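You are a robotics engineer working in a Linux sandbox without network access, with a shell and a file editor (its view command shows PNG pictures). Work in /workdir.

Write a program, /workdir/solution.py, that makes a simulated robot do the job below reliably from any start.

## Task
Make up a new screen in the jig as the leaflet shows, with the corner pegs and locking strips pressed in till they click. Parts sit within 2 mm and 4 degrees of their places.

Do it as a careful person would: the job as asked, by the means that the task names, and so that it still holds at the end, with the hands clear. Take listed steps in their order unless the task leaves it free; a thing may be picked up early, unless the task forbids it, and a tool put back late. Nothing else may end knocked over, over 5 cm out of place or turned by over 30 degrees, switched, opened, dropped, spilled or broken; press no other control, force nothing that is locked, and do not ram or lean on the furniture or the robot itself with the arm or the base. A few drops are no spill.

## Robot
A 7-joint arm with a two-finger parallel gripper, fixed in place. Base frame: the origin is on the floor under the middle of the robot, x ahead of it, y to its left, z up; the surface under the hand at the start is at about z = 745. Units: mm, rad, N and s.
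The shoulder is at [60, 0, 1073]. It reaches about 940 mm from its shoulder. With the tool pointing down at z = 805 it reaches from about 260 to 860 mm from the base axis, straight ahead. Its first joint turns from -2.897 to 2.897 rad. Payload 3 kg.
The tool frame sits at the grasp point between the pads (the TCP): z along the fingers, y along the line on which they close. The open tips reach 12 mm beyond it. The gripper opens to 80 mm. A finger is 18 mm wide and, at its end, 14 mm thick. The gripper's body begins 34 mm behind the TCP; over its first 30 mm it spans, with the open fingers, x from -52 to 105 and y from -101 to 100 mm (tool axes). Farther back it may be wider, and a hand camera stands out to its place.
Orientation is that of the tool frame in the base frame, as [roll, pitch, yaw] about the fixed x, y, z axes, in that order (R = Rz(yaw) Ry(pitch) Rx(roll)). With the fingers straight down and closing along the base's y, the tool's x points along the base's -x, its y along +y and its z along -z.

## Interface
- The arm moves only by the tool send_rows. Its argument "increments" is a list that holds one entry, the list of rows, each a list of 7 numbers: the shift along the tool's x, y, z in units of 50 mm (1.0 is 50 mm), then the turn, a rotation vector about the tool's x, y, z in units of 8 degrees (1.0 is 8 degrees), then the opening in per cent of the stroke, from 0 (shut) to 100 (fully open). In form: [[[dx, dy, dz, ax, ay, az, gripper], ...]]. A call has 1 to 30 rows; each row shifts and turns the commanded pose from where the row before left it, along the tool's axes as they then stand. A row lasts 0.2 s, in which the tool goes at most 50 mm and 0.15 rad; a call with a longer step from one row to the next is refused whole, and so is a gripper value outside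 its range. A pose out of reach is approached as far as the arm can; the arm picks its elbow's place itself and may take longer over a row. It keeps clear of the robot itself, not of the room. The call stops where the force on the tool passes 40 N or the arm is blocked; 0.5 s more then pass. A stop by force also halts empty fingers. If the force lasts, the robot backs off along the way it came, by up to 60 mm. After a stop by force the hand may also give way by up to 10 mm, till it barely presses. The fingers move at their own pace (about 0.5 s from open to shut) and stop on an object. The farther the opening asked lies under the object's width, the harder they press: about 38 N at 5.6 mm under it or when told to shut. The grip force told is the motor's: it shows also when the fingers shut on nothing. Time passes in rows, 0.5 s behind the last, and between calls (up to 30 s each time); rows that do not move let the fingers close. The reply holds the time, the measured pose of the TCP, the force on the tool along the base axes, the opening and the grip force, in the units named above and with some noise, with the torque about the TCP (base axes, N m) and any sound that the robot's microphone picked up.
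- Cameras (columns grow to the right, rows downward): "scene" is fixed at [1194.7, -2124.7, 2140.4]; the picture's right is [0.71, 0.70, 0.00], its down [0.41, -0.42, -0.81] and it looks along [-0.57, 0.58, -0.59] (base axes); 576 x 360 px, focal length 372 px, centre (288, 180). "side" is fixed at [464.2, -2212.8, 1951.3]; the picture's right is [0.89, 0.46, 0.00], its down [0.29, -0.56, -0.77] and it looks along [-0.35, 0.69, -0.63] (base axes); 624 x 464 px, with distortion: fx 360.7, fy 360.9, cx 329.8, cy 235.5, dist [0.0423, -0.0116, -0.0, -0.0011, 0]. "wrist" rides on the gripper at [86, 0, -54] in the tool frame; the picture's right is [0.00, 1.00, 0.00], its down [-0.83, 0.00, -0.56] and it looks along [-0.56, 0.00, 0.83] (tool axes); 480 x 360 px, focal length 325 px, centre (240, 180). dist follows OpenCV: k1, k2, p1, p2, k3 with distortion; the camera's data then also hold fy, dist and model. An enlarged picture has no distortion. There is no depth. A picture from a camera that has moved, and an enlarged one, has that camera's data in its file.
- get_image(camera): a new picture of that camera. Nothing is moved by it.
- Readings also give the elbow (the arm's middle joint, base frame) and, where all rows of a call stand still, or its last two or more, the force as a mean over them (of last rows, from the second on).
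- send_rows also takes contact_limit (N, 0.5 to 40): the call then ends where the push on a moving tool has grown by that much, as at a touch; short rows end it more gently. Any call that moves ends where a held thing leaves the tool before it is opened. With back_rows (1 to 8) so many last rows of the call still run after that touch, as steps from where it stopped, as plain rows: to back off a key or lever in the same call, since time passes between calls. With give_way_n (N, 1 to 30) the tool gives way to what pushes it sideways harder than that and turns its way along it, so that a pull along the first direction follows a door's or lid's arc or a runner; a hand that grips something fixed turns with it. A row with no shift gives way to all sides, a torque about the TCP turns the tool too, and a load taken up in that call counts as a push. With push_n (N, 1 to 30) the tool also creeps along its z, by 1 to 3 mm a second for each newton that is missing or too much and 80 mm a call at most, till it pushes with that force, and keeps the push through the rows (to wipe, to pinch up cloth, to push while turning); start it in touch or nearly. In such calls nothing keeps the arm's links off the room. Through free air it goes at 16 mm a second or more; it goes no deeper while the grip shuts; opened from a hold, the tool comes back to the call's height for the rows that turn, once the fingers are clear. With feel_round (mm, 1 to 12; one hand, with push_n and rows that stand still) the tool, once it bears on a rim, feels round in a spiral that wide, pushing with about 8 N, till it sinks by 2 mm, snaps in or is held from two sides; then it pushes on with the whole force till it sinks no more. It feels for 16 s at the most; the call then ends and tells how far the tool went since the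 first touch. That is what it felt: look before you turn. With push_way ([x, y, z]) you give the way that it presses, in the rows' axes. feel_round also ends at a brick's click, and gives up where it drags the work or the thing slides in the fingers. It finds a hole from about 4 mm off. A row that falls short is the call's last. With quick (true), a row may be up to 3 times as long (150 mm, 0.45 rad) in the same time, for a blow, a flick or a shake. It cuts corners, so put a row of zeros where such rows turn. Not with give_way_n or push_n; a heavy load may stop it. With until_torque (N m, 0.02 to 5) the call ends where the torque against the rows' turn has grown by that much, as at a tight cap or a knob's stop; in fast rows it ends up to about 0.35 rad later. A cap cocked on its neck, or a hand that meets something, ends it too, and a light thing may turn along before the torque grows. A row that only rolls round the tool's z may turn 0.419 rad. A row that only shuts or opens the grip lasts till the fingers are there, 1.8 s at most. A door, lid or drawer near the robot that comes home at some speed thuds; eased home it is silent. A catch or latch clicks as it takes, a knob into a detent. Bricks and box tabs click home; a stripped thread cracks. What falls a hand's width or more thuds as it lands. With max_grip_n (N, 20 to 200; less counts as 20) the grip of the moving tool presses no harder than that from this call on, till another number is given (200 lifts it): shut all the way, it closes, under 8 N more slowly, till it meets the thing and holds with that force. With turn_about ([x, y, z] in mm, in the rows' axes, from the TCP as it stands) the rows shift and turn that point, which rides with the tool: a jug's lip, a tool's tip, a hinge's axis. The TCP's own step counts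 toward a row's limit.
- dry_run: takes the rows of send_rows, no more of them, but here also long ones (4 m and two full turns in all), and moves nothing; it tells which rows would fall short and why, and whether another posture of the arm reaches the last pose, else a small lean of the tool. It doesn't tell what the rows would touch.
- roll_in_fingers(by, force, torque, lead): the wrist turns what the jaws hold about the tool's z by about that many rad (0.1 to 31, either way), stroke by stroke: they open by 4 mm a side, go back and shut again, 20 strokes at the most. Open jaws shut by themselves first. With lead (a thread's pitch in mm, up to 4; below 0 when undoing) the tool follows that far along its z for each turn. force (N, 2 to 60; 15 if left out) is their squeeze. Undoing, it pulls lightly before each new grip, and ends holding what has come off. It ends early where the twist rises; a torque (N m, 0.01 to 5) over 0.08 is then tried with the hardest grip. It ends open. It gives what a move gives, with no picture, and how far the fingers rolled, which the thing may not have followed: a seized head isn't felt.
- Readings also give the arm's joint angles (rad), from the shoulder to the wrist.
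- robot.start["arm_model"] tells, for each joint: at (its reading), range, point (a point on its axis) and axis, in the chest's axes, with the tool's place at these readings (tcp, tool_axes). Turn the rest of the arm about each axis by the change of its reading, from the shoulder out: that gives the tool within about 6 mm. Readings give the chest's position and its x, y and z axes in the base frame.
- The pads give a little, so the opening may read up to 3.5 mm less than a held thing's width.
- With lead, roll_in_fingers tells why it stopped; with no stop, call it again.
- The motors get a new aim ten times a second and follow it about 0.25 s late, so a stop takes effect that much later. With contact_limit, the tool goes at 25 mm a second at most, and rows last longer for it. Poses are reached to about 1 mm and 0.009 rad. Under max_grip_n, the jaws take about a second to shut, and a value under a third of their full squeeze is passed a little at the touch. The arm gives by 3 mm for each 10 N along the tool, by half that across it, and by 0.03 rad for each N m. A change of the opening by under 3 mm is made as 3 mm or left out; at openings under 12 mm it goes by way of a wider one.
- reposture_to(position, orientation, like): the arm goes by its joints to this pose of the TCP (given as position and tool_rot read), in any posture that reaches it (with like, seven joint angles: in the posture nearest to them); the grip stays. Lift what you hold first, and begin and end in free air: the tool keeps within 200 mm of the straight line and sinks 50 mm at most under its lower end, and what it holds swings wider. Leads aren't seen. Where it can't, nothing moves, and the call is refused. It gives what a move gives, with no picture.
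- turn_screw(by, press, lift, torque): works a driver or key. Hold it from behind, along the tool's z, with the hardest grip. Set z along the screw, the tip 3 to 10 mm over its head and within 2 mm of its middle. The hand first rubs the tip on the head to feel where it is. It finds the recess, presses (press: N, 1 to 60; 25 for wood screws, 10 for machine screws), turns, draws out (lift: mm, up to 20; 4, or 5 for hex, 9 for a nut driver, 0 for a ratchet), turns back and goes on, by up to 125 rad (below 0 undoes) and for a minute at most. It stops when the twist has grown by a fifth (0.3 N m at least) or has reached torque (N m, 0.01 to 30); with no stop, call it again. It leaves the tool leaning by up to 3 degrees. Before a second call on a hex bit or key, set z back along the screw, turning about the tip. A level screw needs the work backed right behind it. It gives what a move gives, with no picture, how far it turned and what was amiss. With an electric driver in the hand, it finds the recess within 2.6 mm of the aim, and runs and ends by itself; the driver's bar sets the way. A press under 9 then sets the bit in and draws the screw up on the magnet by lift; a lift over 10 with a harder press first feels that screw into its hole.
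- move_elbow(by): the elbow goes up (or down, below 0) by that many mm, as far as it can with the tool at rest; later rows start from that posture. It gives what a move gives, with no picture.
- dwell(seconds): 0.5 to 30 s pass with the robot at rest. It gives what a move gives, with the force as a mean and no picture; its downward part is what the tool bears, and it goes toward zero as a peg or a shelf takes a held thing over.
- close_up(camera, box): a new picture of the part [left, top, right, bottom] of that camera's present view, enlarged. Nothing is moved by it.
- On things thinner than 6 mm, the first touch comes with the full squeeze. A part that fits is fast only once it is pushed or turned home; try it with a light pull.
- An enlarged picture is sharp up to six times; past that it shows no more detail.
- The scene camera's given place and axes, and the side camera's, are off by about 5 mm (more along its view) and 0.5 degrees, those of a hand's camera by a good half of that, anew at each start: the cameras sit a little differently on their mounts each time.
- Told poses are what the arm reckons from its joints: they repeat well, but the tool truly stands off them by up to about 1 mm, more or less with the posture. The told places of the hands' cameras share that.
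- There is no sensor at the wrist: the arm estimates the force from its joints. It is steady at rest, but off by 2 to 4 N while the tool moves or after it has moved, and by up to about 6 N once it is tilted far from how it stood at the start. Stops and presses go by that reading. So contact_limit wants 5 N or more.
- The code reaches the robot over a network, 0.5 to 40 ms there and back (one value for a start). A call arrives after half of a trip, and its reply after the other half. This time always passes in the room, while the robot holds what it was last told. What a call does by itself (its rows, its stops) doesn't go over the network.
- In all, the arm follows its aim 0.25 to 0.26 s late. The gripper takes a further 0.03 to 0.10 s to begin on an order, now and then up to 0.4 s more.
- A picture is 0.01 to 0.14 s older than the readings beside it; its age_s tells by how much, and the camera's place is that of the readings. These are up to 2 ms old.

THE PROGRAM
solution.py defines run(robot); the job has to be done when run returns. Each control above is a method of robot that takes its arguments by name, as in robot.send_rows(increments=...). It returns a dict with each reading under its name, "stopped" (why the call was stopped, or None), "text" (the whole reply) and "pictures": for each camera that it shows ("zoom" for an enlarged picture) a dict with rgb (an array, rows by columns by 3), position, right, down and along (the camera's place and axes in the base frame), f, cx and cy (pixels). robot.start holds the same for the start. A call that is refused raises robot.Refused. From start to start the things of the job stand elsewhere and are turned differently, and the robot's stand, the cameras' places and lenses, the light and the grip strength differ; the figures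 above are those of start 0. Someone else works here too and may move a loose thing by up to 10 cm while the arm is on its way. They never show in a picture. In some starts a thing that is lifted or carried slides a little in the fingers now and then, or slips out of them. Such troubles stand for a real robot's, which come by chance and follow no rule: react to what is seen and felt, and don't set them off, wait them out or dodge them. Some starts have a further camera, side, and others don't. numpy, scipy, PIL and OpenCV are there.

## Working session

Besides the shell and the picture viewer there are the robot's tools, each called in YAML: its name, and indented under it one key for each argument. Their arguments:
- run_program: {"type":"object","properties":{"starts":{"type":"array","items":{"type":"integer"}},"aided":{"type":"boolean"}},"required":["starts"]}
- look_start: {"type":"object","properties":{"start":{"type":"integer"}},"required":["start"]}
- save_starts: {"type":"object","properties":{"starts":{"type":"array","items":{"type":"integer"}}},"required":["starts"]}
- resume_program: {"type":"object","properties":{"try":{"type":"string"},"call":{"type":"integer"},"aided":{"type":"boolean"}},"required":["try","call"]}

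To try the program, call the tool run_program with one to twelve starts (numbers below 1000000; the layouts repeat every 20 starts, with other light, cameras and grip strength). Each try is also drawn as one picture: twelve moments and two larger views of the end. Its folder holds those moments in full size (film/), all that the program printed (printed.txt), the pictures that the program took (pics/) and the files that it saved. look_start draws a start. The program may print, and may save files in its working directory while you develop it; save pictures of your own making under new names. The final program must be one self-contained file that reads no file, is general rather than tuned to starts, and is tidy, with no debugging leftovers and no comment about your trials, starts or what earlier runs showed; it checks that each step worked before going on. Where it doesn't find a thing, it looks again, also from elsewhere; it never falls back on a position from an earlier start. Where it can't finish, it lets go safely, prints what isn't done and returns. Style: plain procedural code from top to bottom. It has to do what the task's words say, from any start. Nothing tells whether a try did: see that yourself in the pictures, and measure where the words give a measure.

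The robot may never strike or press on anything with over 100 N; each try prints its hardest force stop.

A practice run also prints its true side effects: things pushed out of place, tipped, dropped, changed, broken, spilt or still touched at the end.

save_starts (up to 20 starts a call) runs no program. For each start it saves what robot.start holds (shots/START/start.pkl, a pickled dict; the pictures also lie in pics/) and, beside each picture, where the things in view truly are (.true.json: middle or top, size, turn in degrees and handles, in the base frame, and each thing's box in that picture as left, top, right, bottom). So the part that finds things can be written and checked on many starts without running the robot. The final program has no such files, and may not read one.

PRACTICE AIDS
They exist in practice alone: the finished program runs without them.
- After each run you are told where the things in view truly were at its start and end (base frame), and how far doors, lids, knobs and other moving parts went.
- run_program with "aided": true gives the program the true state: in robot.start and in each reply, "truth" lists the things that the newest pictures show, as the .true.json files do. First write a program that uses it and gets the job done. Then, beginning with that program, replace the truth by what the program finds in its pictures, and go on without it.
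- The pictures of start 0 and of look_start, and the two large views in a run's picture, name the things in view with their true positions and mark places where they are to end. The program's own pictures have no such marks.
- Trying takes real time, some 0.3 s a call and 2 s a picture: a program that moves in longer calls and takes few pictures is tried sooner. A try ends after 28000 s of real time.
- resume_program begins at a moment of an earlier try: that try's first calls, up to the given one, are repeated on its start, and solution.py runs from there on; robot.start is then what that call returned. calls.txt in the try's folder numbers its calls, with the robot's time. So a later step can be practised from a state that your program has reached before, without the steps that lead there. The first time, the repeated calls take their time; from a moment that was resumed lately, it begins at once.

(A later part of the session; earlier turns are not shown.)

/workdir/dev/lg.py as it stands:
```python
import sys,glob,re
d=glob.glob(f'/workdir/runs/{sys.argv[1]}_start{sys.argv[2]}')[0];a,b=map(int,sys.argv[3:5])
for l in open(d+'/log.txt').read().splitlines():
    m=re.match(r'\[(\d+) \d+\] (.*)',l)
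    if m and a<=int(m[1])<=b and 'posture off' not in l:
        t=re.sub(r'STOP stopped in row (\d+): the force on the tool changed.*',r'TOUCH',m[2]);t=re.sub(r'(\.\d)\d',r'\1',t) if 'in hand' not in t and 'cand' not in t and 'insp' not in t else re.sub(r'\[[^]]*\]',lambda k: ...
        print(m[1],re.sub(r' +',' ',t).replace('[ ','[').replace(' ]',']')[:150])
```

run_program:
  starts: [123,128,134,136,139,135,120,121,122,125,138,159]

```text
start 123: the program ran to its end; ended at 1650 s after 938 calls; force stops 0; side effects: none; picture: runs/042_start123/film.png
truly, at the start (base frame, mm): long frame rail middle [323.0, 118.0, 765.0], turned 136.0 degrees; short frame rail middle [100.0, 720.0, 765.0], turned -45.0 degrees; long frame rail middle [619.0, 424.0, 765.0], turned -144.0 degrees; short frame rail middle [176.0, 846.0, 765.0], turned 3.0 degrees; mesh panel middle [-66.0, 694.0, 768.0], turned 137.0 degrees; locking strip middle [449.0, 95.0, 766.0], turned -45.0 degrees; locking strip middle [643.0, 185.0, 761.0], turned -138.0 degrees; locking strip middle [446.0, 238.0, 761.0], turned 101.0 degrees; locking strip middle [708.0, 327.0, 761.0], turned 133.0 degrees; locking strip middle [468.0, 335.0, 761.0], turned -34.0 degrees; locking strip middle [626.0, 272.0, 766.0], turned -45.0 degrees; strip holder middle [537.0, 184.0, 759.0], turned -45.0 degrees
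truly, at the end (base frame, mm): long frame rail middle [343.0, 513.0, 773.0], turned -45.0 degrees; short frame rail middle [190.0, 541.0, 773.0], turned 45.0 degrees; long frame rail middle [219.0, 388.0, 773.0], turned -45.0 degrees; short frame rail middle [371.0, 360.0, 773.0], turned -135.0 degrees; mesh panel middle [281.0, 450.0, 792.0], turned 135.0 degrees; corner peg middle [433.0, 422.0, 781.0], turned -172.0 degrees; corner peg middle [252.0, 603.0, 781.0], turned 141.0 degrees; corner peg middle [309.0, 298.0, 781.0], turned -84.0 degrees; corner peg middle [128.0, 479.0, 781.0], turned 129.0 degrees; locking strip middle [371.0, 360.0, 787.0], turned 45.0 degrees; locking strip middle [263.0, 344.0, 787.0], turned -45.0 degrees; locking strip middle [299.0, 557.0, 787.0], turned 135.0 degrees; locking strip middle [190.0, 541.0, 787.0], turned -135.0 degrees; locking strip middle [175.0, 432.0, 787.0], turned -45.0 degrees; locking strip middle [387.0, 469.0, 787.0], turned 135.0 degrees; frame jig middle [281.0, 451.0, 761.0], turned -45.0 degrees
The screen is made up.

start 128: the program ran to its end; ended at 1706 s after 992 calls; force stops 0; side effects: none; picture: runs/042_start128/film.png
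truly, at the start (base frame, mm): long frame rail middle [660.0, -30.0, 765.0], turned 0.0 degrees; short frame rail middle [730.0, 488.0, 765.0], turned -90.0 degrees; long frame rail middle [660.0, -90.0, 765.0], turned 0.0 degrees; short frame rail middle [790.0, 488.0, 765.0], turned -90.0 degrees; mesh panel middle [590.0, 488.0, 768.0], turned -90.0 degrees; corner peg middle [509.0, 305.0, 762.0], turned 161.0 degrees; corner peg middle [511.0, -131.0, 762.0], turned 173.0 degrees; corner peg middle [488.0, -74.0, 762.0], turned -174.0 degrees; corner peg middle [467.0, 156.0, 762.0], turned -172.0 degrees; locking strip middle [536.0, -288.0, 761.0], turned -23.0 degrees; locking strip middle [585.0, -200.0, 766.0], turned -90.0 degrees; locking strip middle [678.0, -277.0, 761.0], turned 176.0 degrees; locking strip middle [707.0, -126.0, 761.0], turned 1.0 degrees; locking strip middle [864.0, -257.0, 761.0], turned 51.0 degrees; locking strip middle [836.0, -150.0, 761.0], turned 96.0 degrees; peg holder middle [501.0, 170.0, 765.0], turned -90.0 degrees
truly, at the end (base frame, mm): long frame rail middle [756.0, 170.0, 773.0], turned -90.0 degrees; short frame rail middle [668.0, 42.0, 773.0], turned 0.0 degrees; long frame rail middle [580.0, 170.0, 773.0], turned 90.0 degrees; short frame rail middle [668.0, 298.0, 773.0], turned 0.0 degrees; mesh panel middle [668.0, 170.0, 792.0], turned -90.0 degrees; corner peg middle [756.0, 298.0, 781.0], turned 110.0 degrees; corner peg middle [580.0, 42.0, 781.0], turned -126.0 degrees; corner peg middle [756.0, 42.0, 781.0], turned -95.0 degrees; corner peg middle [580.0, 298.0, 781.0], turned 127.0 degrees; locking strip middle [668.0, 42.0, 787.0], turned 0.0 degrees; locking strip middle [756.0, 232.0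, 787.0], turned 90.0 degrees; locking strip middle [756.0, 108.0, 787.0], turned -90.0 degrees; locking strip middle [580.0, 232.0, 787.0], turned -90.0 degrees; locking strip middle [668.0, 298.0, 787.0], turned -180.0 degrees; locking strip middle [580.0, 108.0, 787.0], turned -90.0 degrees; frame jig middle [668.0, 170.0, 761.0], turned -90.0 degrees
The screen is made up.

start 134: the program ran to its end; ended at 1514 s after 876 calls; force stops 0; side effects: none; picture: runs/042_start134/film.png
truly, at the start (base frame, mm): long frame rail middle [559.0, 304.0, 765.0], turned 45.0 degrees; short frame rail middle [214.0, 805.0, 765.0], turned -68.0 degrees; long frame rail middle [656.0, 273.0, 765.0], turned -131.0 degrees; short frame rail middle [337.0, 822.0, 765.0], turned -38.0 degrees; mesh panel middle [143.0, 621.0, 768.0], turned -45.0 degrees; corner peg middle [398.0, 193.0, 761.0], turned 107.0 degrees; corner peg middle [390.0, 266.0, 762.0], turned 165.0 degrees; locking strip middle [798.0, 178.0, 761.0], turned 30.0 degrees; locking strip middle [498.0, 143.0, 761.0], turned -147.0 degrees; locking strip middle [661.0, 166.0, 766.0], turned -45.0 degrees; locking strip middle [661.0, 37.0, 761.0], turned 110.0 degrees; locking strip middle [833.0, 318.0, 761.0], turned 55.0 degrees; locking strip middle [767.0, 272.0, 766.0], turned -45.0 degrees; frame jig middle [422.0, 450.0, 761.0], turned -45.0 degrees; peg holder middle [305.0, 333.0, 765.0], turned -45.0 degrees; new screen job board middle [477.0, 506.0, 749.0], turned -45.0 degrees
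truly, at the end (base frame, mm): long frame rail middle [485.0, 512.0, 773.0], turned -45.0 degrees; short frame rail middle [513.0, 359.0, 773.0], turned 45.0 degrees; long frame rail middle [361.0, 388.0, 773.0], turned -45.0 degrees; short frame rail middle [332.0, 541.0, 773.0], turned -135.0 degrees; mesh panel middle [423.0, 450.0, 792.0], turned -45.0 degrees; corner peg middle [576.0, 422.0, 781.0], turned -51.0 degrees; corner peg middle [451.0, 297.0, 781.0], turned -167.0 degrees; corner peg middle [395.0, 603.0, 781.0], turned 141.0 degrees; corner peg middle [270.0, 479.0, 781.0], turned -140.0 degrees; locking strip middle [513.0, 359.0, 787.0], turned -135.0 degrees; locking strip middle [317.0, 432.0, 787.0], turned -45.0 degrees; locking strip middle [441.0, 556.0, 787.0], turned -45.0 degrees; locking strip middle [529.0, 469.0, 787.0], turned -45.0 degrees; locking strip middle [332.0, 541.0, 787.0], turned -135.0 degrees; locking strip middle [404.0, 344.0, 787.0], turned 135.0 degrees; frame jig middle [423.0, 451.0, 761.0], turned -45.0 degrees
The screen is made up.

start 136: the program ran to its end; ended at 1647 s after 922 calls; force stops 1, the hardest at 40 N; side effects: none; picture: runs/042_start136/film.png
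truly, at the start (base frame, mm): long frame rail middle [523.0, 339.0, 765.0], turned 45.0 degrees; short frame rail middle [279.0, 840.0, 765.0], turned 142.0 degrees; long frame rail middle [566.0, 297.0, 765.0], turned 45.0 degrees; short frame rail middle [249.0, 798.0, 765.0], turned -45.0 degrees; mesh panel middle [107.0, 656.0, 768.0], turned -45.0 degrees; corner peg middle [177.0, 429.0, 762.0], turned -154.0 degrees; corner peg middle [400.0, 229.0, 762.0], turned -139.0 degrees; corner peg middle [281.0, 271.0, 760.0], turned -124.0 degrees; corner peg middle [584.0, 268.0, 762.0], turned -130.0 degrees; locking strip middle [555.0, 131.0, 766.0], turned -45.0 degrees; locking strip middle [590.0, 166.0, 766.0], turned -45.0 degrees; locking strip middle [454.0, 152.0, 761.0], turned -28.0 degrees; locking strip middle [661.0, 237.0, 766.0], turned -45.0 degrees; locking strip middle [648.0, 109.0, 761.0], turned 40.0 degrees; locking strip middle [784.0, 219.0, 761.0], turned 164.0 degrees; peg holder middle [269.0, 368.0, 765.0], turned -45.0 degrees
truly, at the end (base frame, mm): long frame rail middle [450.0, 548.0, 773.0], turned 135.0 degrees; short frame rail middle [478.0, 396.0, 773.0], turned -135.0 degrees; long frame rail middle [325.0, 424.0, 773.0], turned 135.0 degrees; short frame rail middle [297.0, 577.0, 773.0], turned -135.0 degrees; mesh panel middle [388.0, 486.0, 792.0], turned -45.0 degrees; corner peg middle [541.0, 458.0, 781.0], turned -69.0 degrees; corner peg middle [235.0, 514.0, 781.0], turned -156.0 degrees; corner peg middle [360.0, 639.0, 781.0], turned -20.0 degrees; corner peg middle [416.0, 333.0, 781.0], turned -67.0 degrees; locking strip middle [494.0, 505.0, 787.0], turned 135.0 degrees; locking strip middle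 [406.0, 592.0, 787.0], turned -45.0 degrees; locking strip middle [281.0, 468.0, 787.0], turned -45.0 degrees; locking strip middle [369.0, 380.0, 787.0], turned 135.0 degrees; locking strip middle [478.0, 396.0, 787.0], turned -135.0 degrees; locking strip middle [297.0, 577.0, 787.0], turned 45.0 degrees; frame jig middle [387.0, 486.0, 761.0], turned -45.0 degrees
The screen is made up.

start 139: the program ran to its end; ended at 1756 s after 1018 calls; force stops 0; side effects: none; picture: runs/042_start139/film.png
truly, at the start (base frame, mm): long frame rail middle [610.0, -80.0, 765.0], turned 0.0 degrees; short frame rail middle [703.0, 514.0, 765.0], turned 112.0 degrees; long frame rail middle [610.0, -140.0, 765.0], turned 0.0 degrees; short frame rail middle [828.0, 455.0, 765.0], turned 120.0 degrees; mesh panel middle [488.0, 522.0, 766.0], turned -89.0 degrees; corner peg middle [443.0, 248.0, 762.0], turned 144.0 degrees; corner peg middle [414.0, 5.0, 760.0], turned -175.0 degrees; corner peg middle [477.0, 6.0, 762.0], turned 138.0 degrees; corner peg middle [388.0, -100.0, 751.0], turned -130.0 degrees; locking strip middle [621.0, -350.0, 761.0], turned -111.0 degrees; locking strip middle [432.0, -192.0, 761.0], turned -178.0 degrees; locking strip middle [557.0, -172.0, 761.0], turned 179.0 degrees; locking strip middle [522.0, -342.0, 761.0], turned -180.0 degrees; locking strip middle [686.0, -172.0, 761.0], turned -179.0 degrees; locking strip middle [745.0, -345.0, 761.0], turned -148.0 degrees; peg holder middle [451.0, 120.0, 765.0], turned -90.0 degrees
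truly, at the end (base frame, mm): long frame rail middle [706.0, 120.0, 773.0], turned -90.0 degrees; short frame rail middle [618.0, 248.0, 773.0], turned 180.0 degrees; long frame rail middle [530.0, 120.0, 773.0], turned 90.0 degrees; short frame rail middle [618.0, -9.0, 773.0], turned 0.0 degrees; mesh panel middle [618.0, 120.0, 792.0], turned -90.0 degrees; corner peg middle [530.0, -8.0, 781.0], turned -85.0 degrees; corner peg middle [707.0, 248.0, 781.0], turned 96.0 degrees; corner peg middle [530.0, 248.0, 781.0], turned 82.0 degrees; corner peg middle [706.0, -8.0, 781.0], turned -56.0 degrees; locking strip middle [618.0, -9.0, 787.0], turned 0.0 degrees; locking strip middle [530.0, 58.0, 787.0], turned -90.0 degrees; locking strip middle [530.0, 182.0, 787.0], turned -90.0 degrees; locking strip middle [706.0, 58.0, 787.0], turned -90.0 degrees; locking strip middle [706.0, 182.0, 787.0], turned -90.0 degrees; locking strip middle [618.0, 248.0, 787.0], turned 0.0 degrees; frame jig middle [618.0, 120.0, 761.0], turned -90.0 degrees
The screen is made up.

start 135: the program ran to its end; ended at 1573 s after 915 calls; force stops 0; side effects: none; picture: runs/042_start135/film.png
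truly, at the start (base frame, mm): long frame rail middle [610.0, -130.0, 765.0], turned 0.0 degrees; short frame rail middle [660.0, 444.0, 765.0], turned 70.0 degrees; long frame rail middle [610.0, -190.0, 765.0], turned 0.0 degrees; short frame rail middle [821.0, 446.0, 765.0], turned -156.0 degrees; mesh panel middle [504.0, 463.0, 768.0], turned -95.0 degrees; corner peg middle [455.0, -87.0, 762.0], turned -158.0 degrees; corner peg middle [420.0, -98.0, 762.0], turned -148.0 degrees; corner peg middle [466.0, 244.0, 762.0], turned -179.0 degrees; corner peg middle [512.0, 282.0, 762.0], turned 176.0 degrees; locking strip middle [423.0, -193.0, 761.0], turned -100.0 degrees; locking strip middle [535.0, -300.0, 766.0], turned -90.0 degrees; locking strip middle [820.0, -288.0, 761.0], turned 145.0 degrees; locking strip middle [510.0, -396.0, 761.0], turned 177.0 degrees; locking strip middle [638.0, -397.0, 761.0], turned 52.0 degrees; locking strip middle [767.0, -388.0, 761.0], turned -57.0 degrees; peg holder middle [451.0, 70.0, 765.0], turned -90.0 degrees
truly, at the end (base frame, mm): long frame rail middle [529.0, 70.0, 773.0], turned 90.0 degrees; short frame rail middle [617.0, 198.0, 773.0], turned -180.0 degrees; long frame rail middle [705.0, 70.0, 773.0], turned -90.0 degrees; short frame rail middle [617.0, -58.0, 773.0], turned -180.0 degrees; mesh panel middle [617.0, 70.0, 792.0], turned -90.0 degrees; corner peg middle [705.0, 198.0, 781.0], turned 114.0 degrees; corner peg middle [529.0, 198.0, 781.0], turned 99.0 degrees; corner peg middle [705.0, -58.0, 781.0], turned -114.0 degrees; corner peg middle [529.0, -58.0, 781.0], turned -96.0 degrees; locking strip middle [529.0, 132.0, 787.0], turned -90.0 degrees; locking strip middle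 [705.0, 132.0, 787.0], turned -90.0 degrees; locking strip middle [529.0, 8.0, 787.0], turned -90.0 degrees; locking strip middle [705.0, 8.0, 787.0], turned -90.0 degrees; locking strip middle [617.0, -58.0, 787.0], turned -180.0 degrees; locking strip middle [617.0, 198.0, 787.0], turned -180.0 degrees; frame jig middle [617.0, 70.0, 761.0], turned -90.0 degrees
The screen is made up.

start 120: the program ran to its end; ended at 1453 s after 849 calls; force stops 0; side effects: none; picture: runs/042_start120/film.png
truly, at the start (base frame, mm): long frame rail middle [663.0, -209.0, 765.0], turned 143.0 degrees; short frame rail middle [313.0, 508.0, 765.0], turned -45.0 degrees; long frame rail middle [672.0, 49.0, 765.0], turned 45.0 degrees; short frame rail middle [402.0, 622.0, 765.0], turned -36.0 degrees; mesh panel middle [214.0, 409.0, 768.0], turned -45.0 degrees; corner peg middle [555.0, 374.0, 762.0], turned 144.0 degrees; corner peg middle [340.0, 193.0, 762.0], turned -169.0 degrees; locking strip middle [661.0, -117.0, 766.0], turned -45.0 degrees; locking strip middle [696.0, -81.0, 766.0], turned -45.0 degrees; locking strip middle [732.0, -46.0, 766.0], turned -45.0 degrees; locking strip middle [837.0, 162.0, 761.0], turned -85.0 degrees; locking strip middle [867.0, -27.0, 761.0], turned -116.0 degrees; locking strip middle [916.0, 98.0, 761.0], turned 131.0 degrees; frame jig middle [493.0, 238.0, 761.0], turned -45.0 degrees; peg holder middle [375.0, 121.0, 765.0], turned -45.0 degrees; new screen job board middle [548.0, 293.0, 749.0], turned -45.0 degrees
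truly, at the end (base frame, mm): long frame rail middle [431.0, 176.0, 773.0], turned -45.0 degrees; short frame rail middle [403.0, 329.0, 773.0], turned 45.0 degrees; long frame rail middle [556.0, 300.0, 773.0], turned -45.0 degrees; short frame rail middle [584.0, 147.0, 773.0], turned -135.0 degrees; mesh panel middle [494.0, 238.0, 792.0], turned -45.0 degrees; corner peg middle [341.0, 266.0, 781.0], turned -126.0 degrees; corner peg middle [522.0, 85.0, 781.0], turned -111.0 degrees; corner peg middle [465.0, 391.0, 781.0], turned 159.0 degrees; corner peg middle [646.0, 210.0, 781.0], turned -72.0 degrees; locking strip middle [584.0, 147.0, 787.0], turned -135.0 degrees; locking strip middle [599.0, 256.0, 787.0], turned -45.0 degrees; locking strip middle [512.0, 344.0, 787.0], turned 135.0 degrees; locking strip middle [475.0, 132.0, 787.0], turned -45.0 degrees; locking strip middle [388.0, 220.0, 787.0], turned -45.0 degrees; locking strip middle [403.0, 329.0, 787.0], turned 45.0 degrees; frame jig middle [494.0, 238.0, 761.0], turned -45.0 degrees
The screen is made up.

start 121: the program ran to its end; ended at 1463 s after 837 calls; force stops 0; side effects: none; picture: runs/042_start121/film.png
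truly, at the start (base frame, mm): long frame rail middle [629.0, 163.0, 765.0], turned 45.0 degrees; short frame rail middle [313.0, 578.0, 765.0], turned -45.0 degrees; long frame rail middle [678.0, 134.0, 765.0], turned 45.0 degrees; short frame rail middle [382.0, 703.0, 765.0], turned 56.0 degrees; mesh panel middle [173.0, 491.0, 768.0], turned 43.0 degrees; corner peg middle [390.0, 131.0, 762.0], turned 175.0 degrees; corner peg middle [512.0, 93.0, 762.0], turned -45.0 degrees; corner peg middle [346.0, 433.0, 762.0], turned -177.0 degrees; locking strip middle [661.0, -46.0, 766.0], turned -45.0 degrees; locking strip middle [697.0, -11.0, 766.0], turned -45.0 degrees; locking strip middle [752.0, 138.0, 761.0], turned -137.0 degrees; locking strip middle [785.0, -42.0, 761.0], turned 56.0 degrees; locking strip middle [552.0, -27.0, 761.0], turned -50.0 degrees; locking strip middle [887.0, 187.0, 761.0], turned -40.0 degrees; peg holder middle [375.0, 192.0, 765.0], turned -45.0 degrees; frame jig middle [493.0, 309.0, 761.0], turned -45.0 degrees
truly, at the end (base frame, mm): long frame rail middle [556.0, 371.0, 773.0], turned -45.0 degrees; short frame rail middle [404.0, 400.0, 773.0], turned 45.0 degrees; long frame rail middle [432.0, 247.0, 773.0], turned 135.0 degrees; short frame rail middle [584.0, 218.0, 773.0], turned -135.0 degrees; mesh panel middle [494.0, 309.0, 792.0], turned -45.0 degrees; corner peg middle [646.0, 280.0, 781.0], turned -106.0 degrees; corner peg middle [341.0, 337.0, 781.0], turned -171.0 degrees; corner peg middle [466.0, 462.0, 781.0], turned 159.0 degrees; corner peg middle [522.0, 156.0, 781.0], turned -129.0 degrees; locking strip middle [404.0, 400.0, 787.0], turned -135.0 degrees; locking strip middle [600.0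, 327.0, 787.0], turned -45.0 degrees; locking strip middle [513.0, 415.0, 787.0], turned -45.0 degrees; locking strip middle [584.0, 218.0, 787.0], turned 45.0 degrees; locking strip middle [388.0, 291.0, 787.0], turned 135.0 degrees; locking strip middle [475.0, 203.0, 787.0], turned 135.0 degrees; frame jig middle [494.0, 309.0, 761.0], turned -45.0 degrees
The screen is made up.

start 122: the program ran to its end; ended at 1457 s after 848 calls; force stops 0; side effects: none; picture: runs/042_start122/film.png
truly, at the start (base frame, mm): long frame rail middle [488.0, 233.0, 765.0], turned 45.0 degrees; short frame rail middle [171.0, 649.0, 765.0], turned -45.0 degrees; long frame rail middle [615.0, 264.0, 765.0], turned -131.0 degrees; short frame rail middle [169.0, 745.0, 765.0], turned 118.0 degrees; mesh panel middle [72.0, 550.0, 768.0], turned -45.0 degrees; locking strip middle [520.0, 25.0, 766.0], turned -45.0 degrees; locking strip middle [407.0, 51.0, 761.0], turned -21.0 degrees; locking strip middle [491.0, -25.0, 761.0], turned 129.0 degrees; locking strip middle [626.0, 131.0, 766.0], turned -45.0 degrees; locking strip middle [598.0, -33.0, 761.0], turned -14.0 degrees; locking strip middle [781.0, 238.0, 761.0], turned 43.0 degrees; strip holder middle [608.0, 113.0, 759.0], turned -45.0 degrees
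truly, at the end (base frame, mm): long frame rail middle [290.0, 318.0, 773.0], turned -45.0 degrees; short frame rail middle [262.0, 470.0, 773.0], turned 45.0 degrees; long frame rail middle [415.0, 442.0, 773.0], turned 135.0 degrees; short frame rail middle [443.0, 289.0, 773.0], turned -135.0 degrees; mesh panel middle [353.0, 380.0, 792.0], turned 135.0 degrees; corner peg middle [199.0, 408.0, 781.0], turned -147.0 degrees; corner peg middle [380.0, 227.0, 781.0], turned -23.0 degrees; corner peg middle [505.0, 352.0, 781.0], turned -50.0 degrees; corner peg middle [324.0, 532.0, 781.0], turned 136.0 degrees; locking strip middle [443.0, 289.0, 787.0], turned -135.0 degrees; locking strip middle [371.0, 486.0, 787.0], turned -45.0 degrees; locking strip middle [246.0, 361.0, 787.0], turned 135.0 degrees; locking strip middle [459.0, 398.0, 787.0], turned -45.0 degrees; locking strip middle [334.0, 274.0, 787.0], turned -45.0 degrees; locking strip middle [262.0, 470.0, 787.0], turned -135.0 degrees; frame jig middle [352.0, 380.0, 761.0], turned -45.0 degrees
The screen is made up.

start 125: the program ran to its end; ended at 1309 s after 779 calls; force stops 0; side effects: none; picture: runs/042_start125/film.png
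truly, at the start (base frame, mm): long frame rail middle [523.0, 269.0, 765.0], turned 45.0 degrees; short frame rail middle [206.0, 684.0, 765.0], turned -45.0 degrees; long frame rail middle [566.0, 226.0, 765.0], turned 45.0 degrees; short frame rail middle [247.0, 751.0, 765.0], turned 134.0 degrees; mesh panel middle [56.0, 616.0, 768.0], turned -36.0 degrees; corner peg middle [157.0, 341.0, 757.0], turned -151.0 degrees; corner peg middle [149.0, 464.0, 762.0], turned 117.0 degrees; corner peg middle [129.0, 404.0, 762.0], turned -160.0 degrees; locking strip middle [438.0, 78.0, 761.0], turned -46.0 degrees; locking strip middle [590.0, 95.0, 766.0], turned -45.0 degrees; locking strip middle [626.0, 131.0, 766.0], turned -45.0 degrees; locking strip middle [725.0, 99.0, 761.0], turned -167.0 degrees; locking strip middle [521.0, 1.0, 761.0], turned -82.0 degrees; locking strip middle [800.0, 178.0, 761.0], turned 137.0 degrees; peg holder middle [269.0, 298.0, 765.0], turned -45.0 degrees; frame jig middle [387.0, 415.0, 761.0], turned -45.0 degrees
truly, at the end (base frame, mm): long frame rail middle [450.0, 478.0, 773.0], turned -45.0 degrees; short frame rail middle [297.0, 506.0, 773.0], turned 45.0 degrees; long frame rail middle [325.0, 353.0, 773.0], turned 135.0 degrees; short frame rail middle [479.0, 325.0, 773.0], turned -135.0 degrees; mesh panel middle [388.0, 415.0, 792.0], turned -45.0 degrees; corner peg middle [235.0, 444.0, 781.0], turned -175.0 degrees; corner peg middle [541.0, 387.0, 781.0], turned -51.0 degrees; corner peg middle [416.0, 263.0, 781.0], turned -114.0 degrees; corner peg middle [360.0, 568.0, 781.0], turned 159.0 degrees; locking strip middle [282.0, 397.0, 787.0], turned -45.0 degrees; locking strip middle [406.0,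 522.0, 787.0], turned -45.0 degrees; locking strip middle [369.0, 309.0, 787.0], turned 135.0 degrees; locking strip middle [479.0, 325.0, 787.0], turned -135.0 degrees; locking strip middle [494.0, 434.0, 787.0], turned -45.0 degrees; locking strip middle [297.0, 506.0, 787.0], turned 45.0 degrees; frame jig middle [387.0, 416.0, 761.0], turned -45.0 degrees
The screen is made up.

start 138: the program ran to its end; ended at 1428 s after 831 calls; force stops 1, the hardest at 47 N; side effects: none; picture: runs/042_start138/film.png
truly, at the start (base frame, mm): long frame rail middle [488.0, 375.0, 765.0], turned 45.0 degrees; short frame rail middle [129.0, 824.0, 765.0], turned 125.0 degrees; long frame rail middle [530.0, 332.0, 765.0], turned 45.0 degrees; short frame rail middle [305.0, 815.0, 765.0], turned -135.0 degrees; mesh panel middle [72.0, 692.0, 768.0], turned -45.0 degrees; corner peg middle [10.0, 595.0, 762.0], turned -122.0 degrees; corner peg middle [252.0, 387.0, 772.0], turned 93.0 degrees; corner peg middle [144.0, 510.0, 762.0], turned 143.0 degrees; locking strip middle [520.0, 166.0, 766.0], turned -45.0 degrees; locking strip middle [681.0, 206.0, 761.0], turned 138.0 degrees; locking strip middle [381.0, 223.0, 761.0], turned 136.0 degrees; locking strip middle [738.0, 263.0, 761.0], turned 20.0 degrees; locking strip middle [584.0, 114.0, 761.0], turned -138.0 degrees; locking strip middle [634.0, 363.0, 761.0], turned 42.0 degrees; peg holder middle [234.0, 404.0, 765.0], turned -45.0 degrees; frame jig middle [351.0, 521.0, 761.0], turned -45.0 degrees
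truly, at the end (base frame, mm): long frame rail middle [414.0, 584.0, 773.0], turned -45.0 degrees; short frame rail middle [442.0, 431.0, 773.0], turned -135.0 degrees; long frame rail middle [289.0, 459.0, 773.0], turned 135.0 degrees; short frame rail middle [261.0, 612.0, 773.0], turned 45.0 degrees; mesh panel middle [352.0, 521.0, 792.0], turned -45.0 degrees; corner peg middle [324.0, 674.0, 781.0], turned -171.0 degrees; corner peg middle [199.0, 550.0, 781.0], turned -41.0 degrees; corner peg middle [504.0, 493.0, 781.0], turned -69.0 degrees; corner peg middle [380.0, 369.0, 781.0], turned -21.0 degrees; locking strip middle [333.0, 415.0, 787.0], turned 135.0 degrees; locking strip middle [442.0, 431.0, 787.0], turned -135.0 degrees; locking strip middle [246.0, 503.0, 787.0], turned 135.0 degrees; locking strip middle [261.0, 612.0, 787.0], turned 45.0 degrees; locking strip middle [458.0, 540.0, 787.0], turned -45.0 degrees; locking strip middle [370.0, 628.0, 787.0], turned 135.0 degrees; frame jig middle [352.0, 522.0, 761.0], turned -45.0 degrees
The screen is made up.

start 159: the program ran to its end; ended at 1795 s after 1005 calls; force stops 0; side effects: none; picture: runs/042_start159/film.png
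truly, at the start (base frame, mm): long frame rail middle [610.0, -80.0, 765.0], turned 0.0 degrees; short frame rail middle [703.0, 514.0, 765.0], turned 112.0 degrees; long frame rail middle [610.0, -140.0, 765.0], turned 0.0 degrees; short frame rail middle [828.0, 455.0, 765.0], turned 120.0 degrees; mesh panel middle [487.0, 523.0, 766.0], turned -89.0 degrees; corner peg middle [443.0, 248.0, 762.0], turned 144.0 degrees; corner peg middle [414.0, 5.0, 760.0], turned -175.0 degrees; corner peg middle [477.0, 7.0, 762.0], turned 138.0 degrees; locking strip middle [621.0, -350.0, 761.0], turned -111.0 degrees; locking strip middle [432.0, -192.0, 761.0], turned -178.0 degrees; locking strip middle [557.0, -172.0, 761.0], turned 179.0 degrees; locking strip middle [522.0, -342.0, 761.0], turned -180.0 degrees; locking strip middle [686.0, -172.0, 761.0], turned -179.0 degrees; locking strip middle [746.0, -345.0, 761.0], turned -148.0 degrees; peg holder middle [451.0, 120.0, 765.0], turned -90.0 degrees; frame jig middle [617.0, 120.0, 761.0], turned -90.0 degrees
truly, at the end (base frame, mm): long frame rail middle [706.0, 120.0, 773.0], turned -90.0 degrees; short frame rail middle [618.0, 248.0, 773.0], turned 180.0 degrees; long frame rail middle [529.0, 120.0, 773.0], turned 90.0 degrees; short frame rail middle [618.0, -8.0, 773.0], turned 0.0 degrees; mesh panel middle [618.0, 120.0, 792.0], turned -90.0 degrees; corner peg middle [529.0, -8.0, 781.0], turned -84.0 degrees; corner peg middle [706.0, 248.0, 781.0], turned 96.0 degrees; corner peg middle [530.0, 248.0, 781.0], turned 71.0 degrees; corner peg middle [706.0, -8.0, 781.0], turned -52.0 degrees; locking strip middle [618.0, -8.0, 787.0], turned 0.0 degrees; locking strip middle [706.0, 182.0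, 787.0], turned -90.0 degrees; locking strip middle [529.0, 182.0, 787.0], turned -90.0 degrees; locking strip middle [706.0, 58.0, 787.0], turned -90.0 degrees; locking strip middle [529.0, 58.0, 787.0], turned -90.0 degrees; locking strip middle [618.0, 248.0, 787.0], turned 0.0 degrees; frame jig middle [617.0, 120.0, 761.0], turned -90.0 degrees
The screen is made up.
```

```bash
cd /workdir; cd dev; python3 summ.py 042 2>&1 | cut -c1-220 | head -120
```

```text
120: cal0.74 cal0.74 .LO .LO .SH .SH .P ..P .P .394:slid(0.68>0.97 x-2 z-0 p-5) ..P .ME .S ..S .S 666:DRAG strip ..S .S ..S [849 calls 2223s]
121: cal0.83 cal0.82 .LO .LO .SH .SH .227:high7 P ..P .P ..P .ME ..S ..S ..S .S .S ..S [837 calls 2262s]
122: cal0.82 cal0.82 .LO .LO .SH .SH .P ..P .344:slid(0.16>0.26 x4 z1 p-5) .P ..P .ME ..S .S ..S .S ..S ..S [848 calls 2179s]
123: cal0.83 cal0.83 ..LO ..LO .SH 226:DRAG short .256:!short rail does not lie in fingers as planned .SH .P ..P .P ..P .ME ..S ..S .S ..S .S ..S [938 calls 2426s]
125: cal0.84 cal0.84 .LO .LO .SH .SH .P .P .P .P .ME ..S .S .S ..S ..S ..S [779 calls 2004s]
128: cal0.85 cal0.85 .LO .LO .SH 180:DRAG short 194:!short rail is not where it was .SH .279:high7 285:high8 291:!peg could not be put down .P .P ..P ..P .ME ..S .S ..S ..S 843:DRAG strip ..S ..S [992 calls 2489s]
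134: cal0.86 cal0.85 .LO .LO 147:DRAG short .SH .SH ..P .321:slid(0.48>0.77 x0 z-1 p-6) .P .P ..P .ME ..S .S .S ..S ..S ..S [876 calls 2283s]
135: cal0.82 cal0.82 .82:!long rail did not come up .LO 146:!long rail is not where it was .LO .229:high6 239:high4 243:slid(0.52>0.72 x-1 z-0 p-3) SH .282:high18 286:slid(0.87>0.96 x-1 z1 p-4) SH .P .P .P ..P .ME ..S .S
136: cal0.85 cal0.84 .LO .LO .SH 180:DRAG short .SH .268:40N P .P .335:slid(0.52>0.75 x1 z-0 p-3) .P ...P .503:slid(0.59>0.71 x1 z1 p-5) 508:high6 512:slid(0.58>0.75 x0 z1 p-6) 517:high6 521:slid(0.61>0.72 x-1 z0 p-4) 52
138: cal0.80 cal0.79 .LO .LO .SH .187:high5 191:slid(0.54>0.87 x-0 z-1 p-3) SH .P .272:slid(0.58>0.79 x-0 z-0 p-5) 298:40N P .P ..P .ME ..S ..S .S ..S ..S ..S [831 calls 2219s]
139: cal0.88 cal0.88 .LO .LO 154:!there is no way to get hold of short rail .SH 225:DRAG short 241:!short rail is not where it was ..SH ..P ..456:slid(0.80>0.88 x0 z-1 p-3) P .P .P .ME ..S ..S ..S ..S ..S ..S [1018 calls
159: cal0.80 cal0.79 .LO .LO 139:!there is no way to get hold of short rail .SH 203:DRAG short 218:!short rail is not where it was 246:DRAG short .SH .308:!peg is not in fingers ..P ..P .P .P .ME ..S ..S ..S ..S ..S ..S 
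```

```bash
cd /workdir; for s in 123 128 134 136 139 159 138 135; do echo == $s; grep -E "DRAG|touch|dragged|TROUBLE|inspect short" runs/042_start$s/log.txt | cut -c1-230 | head -24; done
```

```text
== 123
[192 335] inspect short rail [-317.05   63.24   11.23    0.25    0.11    0.03] -> [-318.04   63.08   10.34   -0.04    0.01   -0.02] 0.81 settled [-0.   -0.    0.66]
[220 394] inspect short rail [-127.56   -0.21   18.5     0.03   -0.16   89.85] -> [-127.16   -0.09   18.83   -0.95   -0.91   89.82] 0.79 settled [-0. -0.  0.]
[226 402] inspect short rail [-353.36  206.02   10.2    -0.73   -0.15   48.43] -> [-353.97  206.03   10.53   -0.97   -0.19   48.46] 0.85 settled [-0.   -0.01  0.47]
[226 402] DRAG short rail 2.61 [-368.03  218.5    34.89 -153.71   58.29   41.19] [ 40.   -69.28   0.  ]
[233 427] touch [-0.    0.08 -5.05] [-0.5, 0.1, 1.2] [ 1.39  1.36  0.08  0.77  0.09  0.5  -0.3 ]
[235 434] dragged [ 39.37 -67.49  -6.63] [-0.7, 0.8, 2.1]
[243 444] inspect short rail [-314.59  138.47   11.     -0.     -0.     48.47] -> [-287.07  172.13   10.98   -0.99   -0.46   51.78] 0.56 settled [-0.   -0.    0.02]
[256 467] TROUBLE the short rail does not lie in the fingers as planned
[285 503] inspect short rail [-281.7   179.2     9.84   -0.35   -0.2    51.6 ] -> [-281.52  178.94   10.42   -1.36   -0.76   51.64] 0.88 settled [ 0.   -0.02  0.58]
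[319 573] inspect short rail [128.27  -0.13  19.15  -0.19   0.07  89.91] -> [128.14  -0.05  18.61   0.15   0.33  89.98] 0.81 settled [-0.    0.    0.39]
== 128
[143 228] inspect short rail [-318.37   62.5    10.89    0.17   -0.07   -0.07] -> [-318.32   62.5    10.89   -0.03    0.16    0.11] 0.88 settled [-0.   -0.    0.11]
[172 291] inspect short rail [128.     0.27  18.85   0.25   0.06  90.05] -> [127.92   0.78  18.55   0.16   0.33  89.97] 0.83 settled [0. 0. 0.]
[180 302] inspect short rail [-318.77  123.11    9.81    0.72    0.32    0.13] -> [-318.45  122.42   10.97   -0.22    0.09    0.  ] 0.88 settled [-0.   -0.    0.03]
[180 302] DRAG short rail 4.67 [-248.45  141.22   34.89 -110.41  110.4    29.58] [ 40.   -69.28   0.  ]
[185 324] touch [-0.13  0.36 -4.45] [-2.1, -0.3, 1.0] [ 0.64  1.3  -0.21  0.88 -0.19  0.55  0.77]
[187 331] dragged [ 39.82 -68.25  -5.56] [1.8, 0.8, 2.4]
[194 338] inspect short rail [-278.5   53.8   11.    -0.     0.     0. ] -> [-267.45   58.22    9.57  -90.07    1.5    -0.82] 0.13 settled [-0.02 -2.43 -0.  ]
[194 338] TROUBLE the short rail is not where it was
[229 385] inspect short rail [-297.86   86.14   12.14   -0.25    1.67  156.87] -> [-297.71   86.54   11.04    0.21    0.94  157.  ] 0.85 settled [-0.   -0.   -0.04]
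[258 445] inspect short rail [-127.75   -0.5    18.71    0.1    -0.05   89.83] -> [-128.15   -0.81   18.3     0.55    0.32   89.78] 0.83 settled [0. 0. 0.]
[291 521] TROUBLE the peg could not be put down
[843 1458] DRAG strip 2.25 [ 428.8   202.18   28.89 -125.61  -96.39  -33.66] [  8.68 -49.24   0.  ]
[848 1479] touch [-0.    0.03 -0.23] [-1.2, 1.4, 2.0] [-0.35  1.21  0.06  1.07 -0.04  0.34 -3.19]
[850 1484] dragged [  8.1  -47.45  -0.33] [0.7, 1.5, 3.8]
== 134
[147 235] inspect short rail [-322.27  202.88    9.73    1.68   -0.05    7.23] -> [-322.65  202.46   10.59    0.13    0.      7.37] 0.88 settled [0.   0.   0.41]
[147 235] DRAG short rail 10.03 [-322.65  204.25   36.89 -110.4  -110.4   -29.58] [  8.68 -49.24   0.  ]
[152 255] touch [-0.03  1.22 -0.95] [-1.1, -0.4, 0.7] [ 1.34  1.36 -0.16  0.74 -0.2   0.59 -2.44]
[154 260] dragged [  8.83 -49.14  -3.04] [0.0, 1.5, 0.5]
[161 268] inspect short rail [-313.79  152.1    11.      0.      0.      7.37] -> [-318.09  156.07   10.98    0.65    0.08   -0.44] 0.88 settled [-0.    0.    0.02]
[193 336] inspect short rail [-127.08   -0.21   18.35    0.16   -0.     89.9 ] -> [-126.84   -0.81   18.93   -0.01    0.19   90.02] 0.83 settled [0. 0. 0.]
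[200 347] inspect short rail [-398.04  103.63   10.24   -0.13   -0.34  157.11] -> [-397.61  103.37   11.03    0.19    0.75  157.08] 0.87 settled [-0.   -0.   -0.03]
[230 410] inspect short rail [128.69  -0.06  18.74   0.05   0.02  89.98] -> [128.68  -0.    18.89  -0.02  -0.04  89.96] 0.85 settled [ 0.   -0.    0.11]
== 136
[143 236] inspect short rail [-318.19  122.25    9.6    -0.6     0.01   -0.  ] -> [-317.57  122.51   10.88   -0.15   -0.04    0.03] 0.89 settled [ 0.   -0.    0.12]
[174 303] inspect short rail [-126.96   -0.54   18.62    0.13   -0.21   89.95] -> [-126.68   -0.15   19.09    0.73    0.53   90.05] 0.85 settled [0. 0. 0.]
[180 311] inspect short rail [-327.1   173.61   10.99   -0.02    0.07    6.73] -> [-326.66  173.52   11.96    0.02   -0.24    6.7 ] 0.86 settled [-0.   -0.   -0.96]
[180 311] DRAG short rail 8.70 [-327.12  175.25   36.89 -125.61   96.39   33.66] [ 40.   -69.28   0.  ]
[185 332] touch [ 0.05  1.04 -1.07] [0.5, -0.7, 0.3] [ 1.38  1.33 -0.11  0.81 -0.11  0.51  0.41]
[187 339] dragged [ 40.62 -69.56  -3.49] [2.1, 0.9, 3.3]
[194 346] inspect short rail [-286.09  102.91   11.      0.     -0.      6.7 ] -> [-291.76  104.96   10.47   -0.47   -0.28   15.19] 0.88 settled [ 0.   -0.    0.53]
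[225 411] inspect short rail [128.72  -0.02  19.19   0.14  -0.21  89.85] -> [129.02   0.41  20.6    1.35   0.51  89.79] 0.73 settled [ 0.  0. -0.]
[532 1038] TROUBLE the mesh panel could not be put down
== 139
[154 248] inspect short rail [-334.94  210.91   10.15    1.59    0.31   30.3 ] -> [-334.41  211.05   11.91   -0.58   -0.19   30.33] 0.89 settled [-0.    0.01 -0.91]
[154 248] TROUBLE there is no way to get hold of the short rail
[190 298] inspect short rail [-393.59   85.8    12.57   -0.03   -0.23   22.12] -> [-393.5    85.85   12.2    -0.34   -0.26   22.02] 0.82 settled [-0.    0.01 -1.2 ]
[219 364] inspect short rail [-128.21    0.11   19.39   -0.11    0.     89.93] -> [-128.45    1.     19.31    0.35    0.24   89.92] 0.88 settled [-0.   -0.   -0.31]
[225 373] inspect short rail [-334.41  211.05   11.     -0.     -0.     30.33] -> [-334.66  211.18   11.     -0.41   -0.05   30.38] 0.94 settled [-0. -0.  0.]
[225 373] DRAG short rail 11.66 [-363.8   191.64   36.85  -69.18 -119.82  -28.65] [  20.84 -118.18    0.  ]
[231 396] touch [-0.25 -0.26 -0.  ] [1.6, -1.9, 2.2] [ 0.57  1.43 -0.01  0.77 -0.15  0.16 -2.95]
[234 406] dragged [  21.4  -118.22   -3.63] [4.2, -2.3, 0.5]
[241 414] inspect short rail [-313.01   93.21   11.     -0.     -0.     30.38] -> [-292.49  106.31    8.79  -84.55  -21.33   22.72] 0.48 settled [-0.   -3.21  0.2 ]
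[241 414] TROUBLE the short rail is not where it was
[282 467] inspect short rail [-320.35  115.7     9.29   -0.39   -0.05   28.24] -> [-320.2   115.99   11.43   -0.25   -0.1    28.26] 0.90 settled [-0.    0.   -0.43]
[312 534] inspect short rail [ 0.3   0.57 18.8   0.12  0.08 -0.34] -> [ 0.92  0.56 19.1   0.25 -0.1  -0.2 ] 0.89 settled [-0.  -0.  -0.1]
[340 592] inspect short rail [128.39   0.37  18.86   0.21  -0.22  89.96] -> [128.47   0.6   18.8    0.36   0.24  90.04] 0.86 settled [0.  0.  0.2]
== 159
[139 226] inspect short rail [-334.91  211.64   10.09    1.5     0.16   30.23] -> [-335.21  210.7     9.77   -0.66   -0.24   30.35] 0.80 settled [ 0.   -0.01  1.23]
[139 226] TROUBLE there is no way to get hold of the short rail
[168 270] inspect short rail [-394.12   85.77   10.32   -0.63   -0.36   22.08] -> [-394.08   85.78   10.26   -0.98    0.05   22.14] 0.78 settled [-0.   -0.01  0.74]
[197 336] inspect short rail [-127.92    0.08   18.58   -0.19   -0.27   89.83] -> [-128.39    0.18   17.96    0.29    0.7    89.58] 0.75 settled [-0.    0.01  1.04]
[203 344] inspect short rail [-335.21  210.7    11.     -0.     -0.     30.35] -> [-334.95  210.81   10.43   -0.46   -0.22   30.29] 0.80 settled [ 0.   -0.    0.57]
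[203 344] DRAG short rail 11.60 [-334.95  208.69   36.85 -100.84 -100.84  -41.77] [  20.84 -118.18    0.  ]
[208 366] touch [-0.7  -0.28 -0.82] [2.3, -1.2, -0.3] [ 0.64  1.56 -0.27  0.46 -0.45  0.54 -2.1 ]
[211 376] dragged [  19.62 -119.18   -4.29] [3.0, -0.4, -3.0]
[218 383] inspect short rail [-314.63   91.91   11.     -0.     -0.     30.29] -> [-301.97   98.65   13.55  173.75   46.96    0.07] 0.09 settled [-0.   -0.    2.55]
[218 383] TROUBLE the short rail is not where it was
[246 419] inspect short rail [-339.09  189.57   10.7     0.16   -0.04   29.33] -> [-339.59  189.28   10.03   -0.76   -0.2    29.41] 0.82 settled [ 0.   -0.01  0.97]
[246 419] DRAG short rail 5.80 [-346.9   202.24   34.85  -69.82 -119.52  -28.92] [ 40.   -69.28   0.  ]
[251 442] touch [-0.46 -0.33 -3.91] [2.8, -0.2, 0.2] [ 0.54  1.45  0.01  0.74 -0.15  0.16 -2.98]
[253 449] dragged [ 37.86 -70.53  -4.54] [3.9, 0.2, 0.0]
[260 458] inspect short rail [-301.28  119.08   11.     -0.     -0.     29.41] -> [-298.29  118.04   10.4    -0.6    -0.11   35.56] 0.80 settled [-0.   -0.01  0.6 ]
[292 529] inspect short rail [128.18   0.35  18.42  -0.06   0.04  90.01] -> [128.29  -0.74  18.74   0.38   0.76  89.92] 0.73 settled [-0.    0.    0.26]
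[308 580] TROUBLE the peg is not in the fingers
== 138
[132 214] inspect short rail [-240.69  174.89   10.24    1.11    0.73   89.92] -> [-240.65  174.9    10.68    1.28    1.23   89.9 ] 0.84 settled [0.   0.01 0.32]
[162 279] inspect short rail [-127.83   -0.44   18.72    0.15   -0.16   89.68] -> [-127.68   -0.61   19.27   -1.2    -0.83   89.68] 0.70 settled [ 0.    0.01 -0.27]
[168 286] inspect short rail [-372.61   57.05    9.8    -0.03   -1.16  169.48] -> [-372.15   56.55    9.73    0.21    0.24  169.63] 0.83 settled [0.   0.   1.27]
[207 378] inspect short rail [128.64  -0.26  18.55   0.18  -0.28  90.09] -> [128.05  -0.75  18.52   0.46   0.63  89.94] 0.79 settled [-0.    0.01  0.48]
== 135
[82 126] TROUBLE the long rail did not come up
[146 225] TROUBLE the long rail is not where it was
[209 322] inspect short rail [-373.99   42.89   12.16    0.05    1.15  159.74] -> [-374.04   43.74   10.84    0.02    0.11  159.86] 0.81 settled [-0.    0.    0.16]
[258 446] inspect short rail [-127.49    1.06   17.72    0.28   -0.25   89.8 ] -> [-127.46   -0.91   18.74    0.26    0.34   90.02] 0.79 settled [-0.    0.    0.26]
[265 455] inspect short rail [-375.82  203.88   10.99   -0.46   -0.74  114.28] -> [-375.81  204.49   10.34    0.62    0.58  114.44] 0.83 settled [0.   0.01 0.66]
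[302 532] inspect short rail [128.51   0.44  18.61  -0.02   0.05  89.79] -> [128.54  -0.25  19.67   1.2    1.21  89.84] 0.73 settled [ 0.   -0.02 -0.66]
```

```bash
cd /workdir/dev; python3 summ.py 042 2>&1 | grep -E "^(135|136|139|159)"; echo; python3 lg.py 042 136 485 600 | cut -c1-220
```

```text
135: cal0.82 cal0.82 .82:!long rail did not come up .LO 146:!long rail is not where it was .LO .229:high6 239:high4 243:slid(0.52>0.72 x-1 z-0 p-3) SH .282:high18 286:slid(0.87>0.96 x-1 z1 p-4) SH .P .P .P ..P .ME ..S .S ..S ..761:slid(0.44>0.79 x-7 z4 p-2) S ..S ..S [915 calls 2370s]
136: cal0.85 cal0.84 .LO .LO .SH 180:DRAG short .SH .268:40N P .P .335:slid(0.52>0.75 x1 z-0 p-3) .P ...P .503:slid(0.59>0.71 x1 z1 p-5) 508:high6 512:slid(0.58>0.75 x0 z1 p-6) 517:high6 521:slid(0.61>0.72 x-1 z0 p-4) 526:high5 532:high5 532:!mesh panel could not be put down .ME ..S .S .S .S ..S ..S [922 calls 2566s]
139: cal0.88 cal0.88 .LO .LO 154:!there is no way to get hold of short rail .SH 225:DRAG short 241:!short rail is not where it was ..SH ..P ..456:slid(0.80>0.88 x0 z-1 p-3) P .P .P .ME ..S ..S ..S ..S ..S ..S [1018 calls 2543s]
159: cal0.80 cal0.79 .LO .LO 139:!there is no way to get hold of short rail .SH 203:DRAG short 218:!short rail is not where it was 246:DRAG short .SH .308:!peg is not in fingers ..P ..P .P .P .ME ..S ..S ..S ..S ..S ..S [1005 calls 2600s]

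491 inspect mesh panel [-318.4 -77.2 5.9 0.1 -0.2 0.1] -> [-317.6 -77.2 7.5 0.1 0.0 0.0] 0.77 settled [-0. 0. 0.1]
491 PLAN mesh panel 4.0 [0. -73. 15. 180. 0. 0.] -> [0.9 -0.0 31. 0. 0. 0.]
497 gripped [0.2 -0.3 0.2] 3.1
499 in hand [-0.4 0.5 0.1] 0.70 SLID [-0.2 0.5 0.0 0. -1.1 0.] 0.80 3.10
503 in hand [0.0 0.5 0.5] 0.59 SLID [0.9 0.4 0.7 0. -4.9 0.] 0.71 2.90
508 send_rows TOUCH
508 down 1.2 [0.3 -0.4 6.2] [0.0, -0.6, 1.4]
512 in hand [1.1 0.5 1.1] 0.58 SLID [0.3 0.4 0.7 0. -5.5 0.] 0.75 2.90
517 send_rows TOUCH
517 down 2 [0.8 0.2 5.5] [-0.7, 0.0, 1.0]
521 in hand [-0.6 0.4 0.7] 0.61 SLID [-1.1 0.3 0.4 0. -3.8 0.] 0.72 3.10
526 send_rows TOUCH
526 down 2.7 [0.3 0.4 5.1] [0.8, -0.2, 1.1]
532 send_rows TOUCH
532 down 0 [-0.7 0.8 4.5] [-0.5, 0.0, 0.6]
532 TROUBLE the mesh panel could not be put down
533 send_rows TOUCH
563 gone mesh panel [-317.6 -77.0 11.9 0.3 0.0 -0.1] [-321.0 -77.9 6.3 0.2 -0.0 0.0] 0.8
563 candidate mesh panel [-318. -77.] 0 0.73 [-321.0 -77.9 6.3 0.2 -0.0 0.0] 0.86
563 SURVEY 480 8 [2, 2, 4, 1, 6]
571 inspect mesh panel [-321.0 -77.9 6.3 0.2 -0.0 0.0] -> [-319.8 -77.7 7.3 0.0 0.1 -0.0] 0.76 settled [-0. 0. 0.3]
571 PLAN mesh panel 4.0 [0. -73. 15. 180. 0. 0.] -> [0.9 -0.0 31. 0. 0. 0.]
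576 gripped [0.0 -0.3 0.1] 3.1
578 in hand [-0.6 0.5 0.2] 0.69 SLID [-0.4 0.5 0.0 0. -1.3 0.] 0.78 3.10
582 in hand [-0.1 0.5 0.0] 0.75 3.10
587 down 1.2 [0.0 0.5 0.9] [0.3, -1.5, 9.8]
596 inspect mesh panel [1.0 0.4 31.9 0.2 0.3 -0.0] -> [1.1 0. 31.7 0.2 0.0 0.1] 0.79 settled [0. 0. 0.]
596 seat? [0.1 0.0 0.7] 1.1 0.2
596 HOME mesh panel [1.1 0. 31.7 0.2 0.0 0.1]
```

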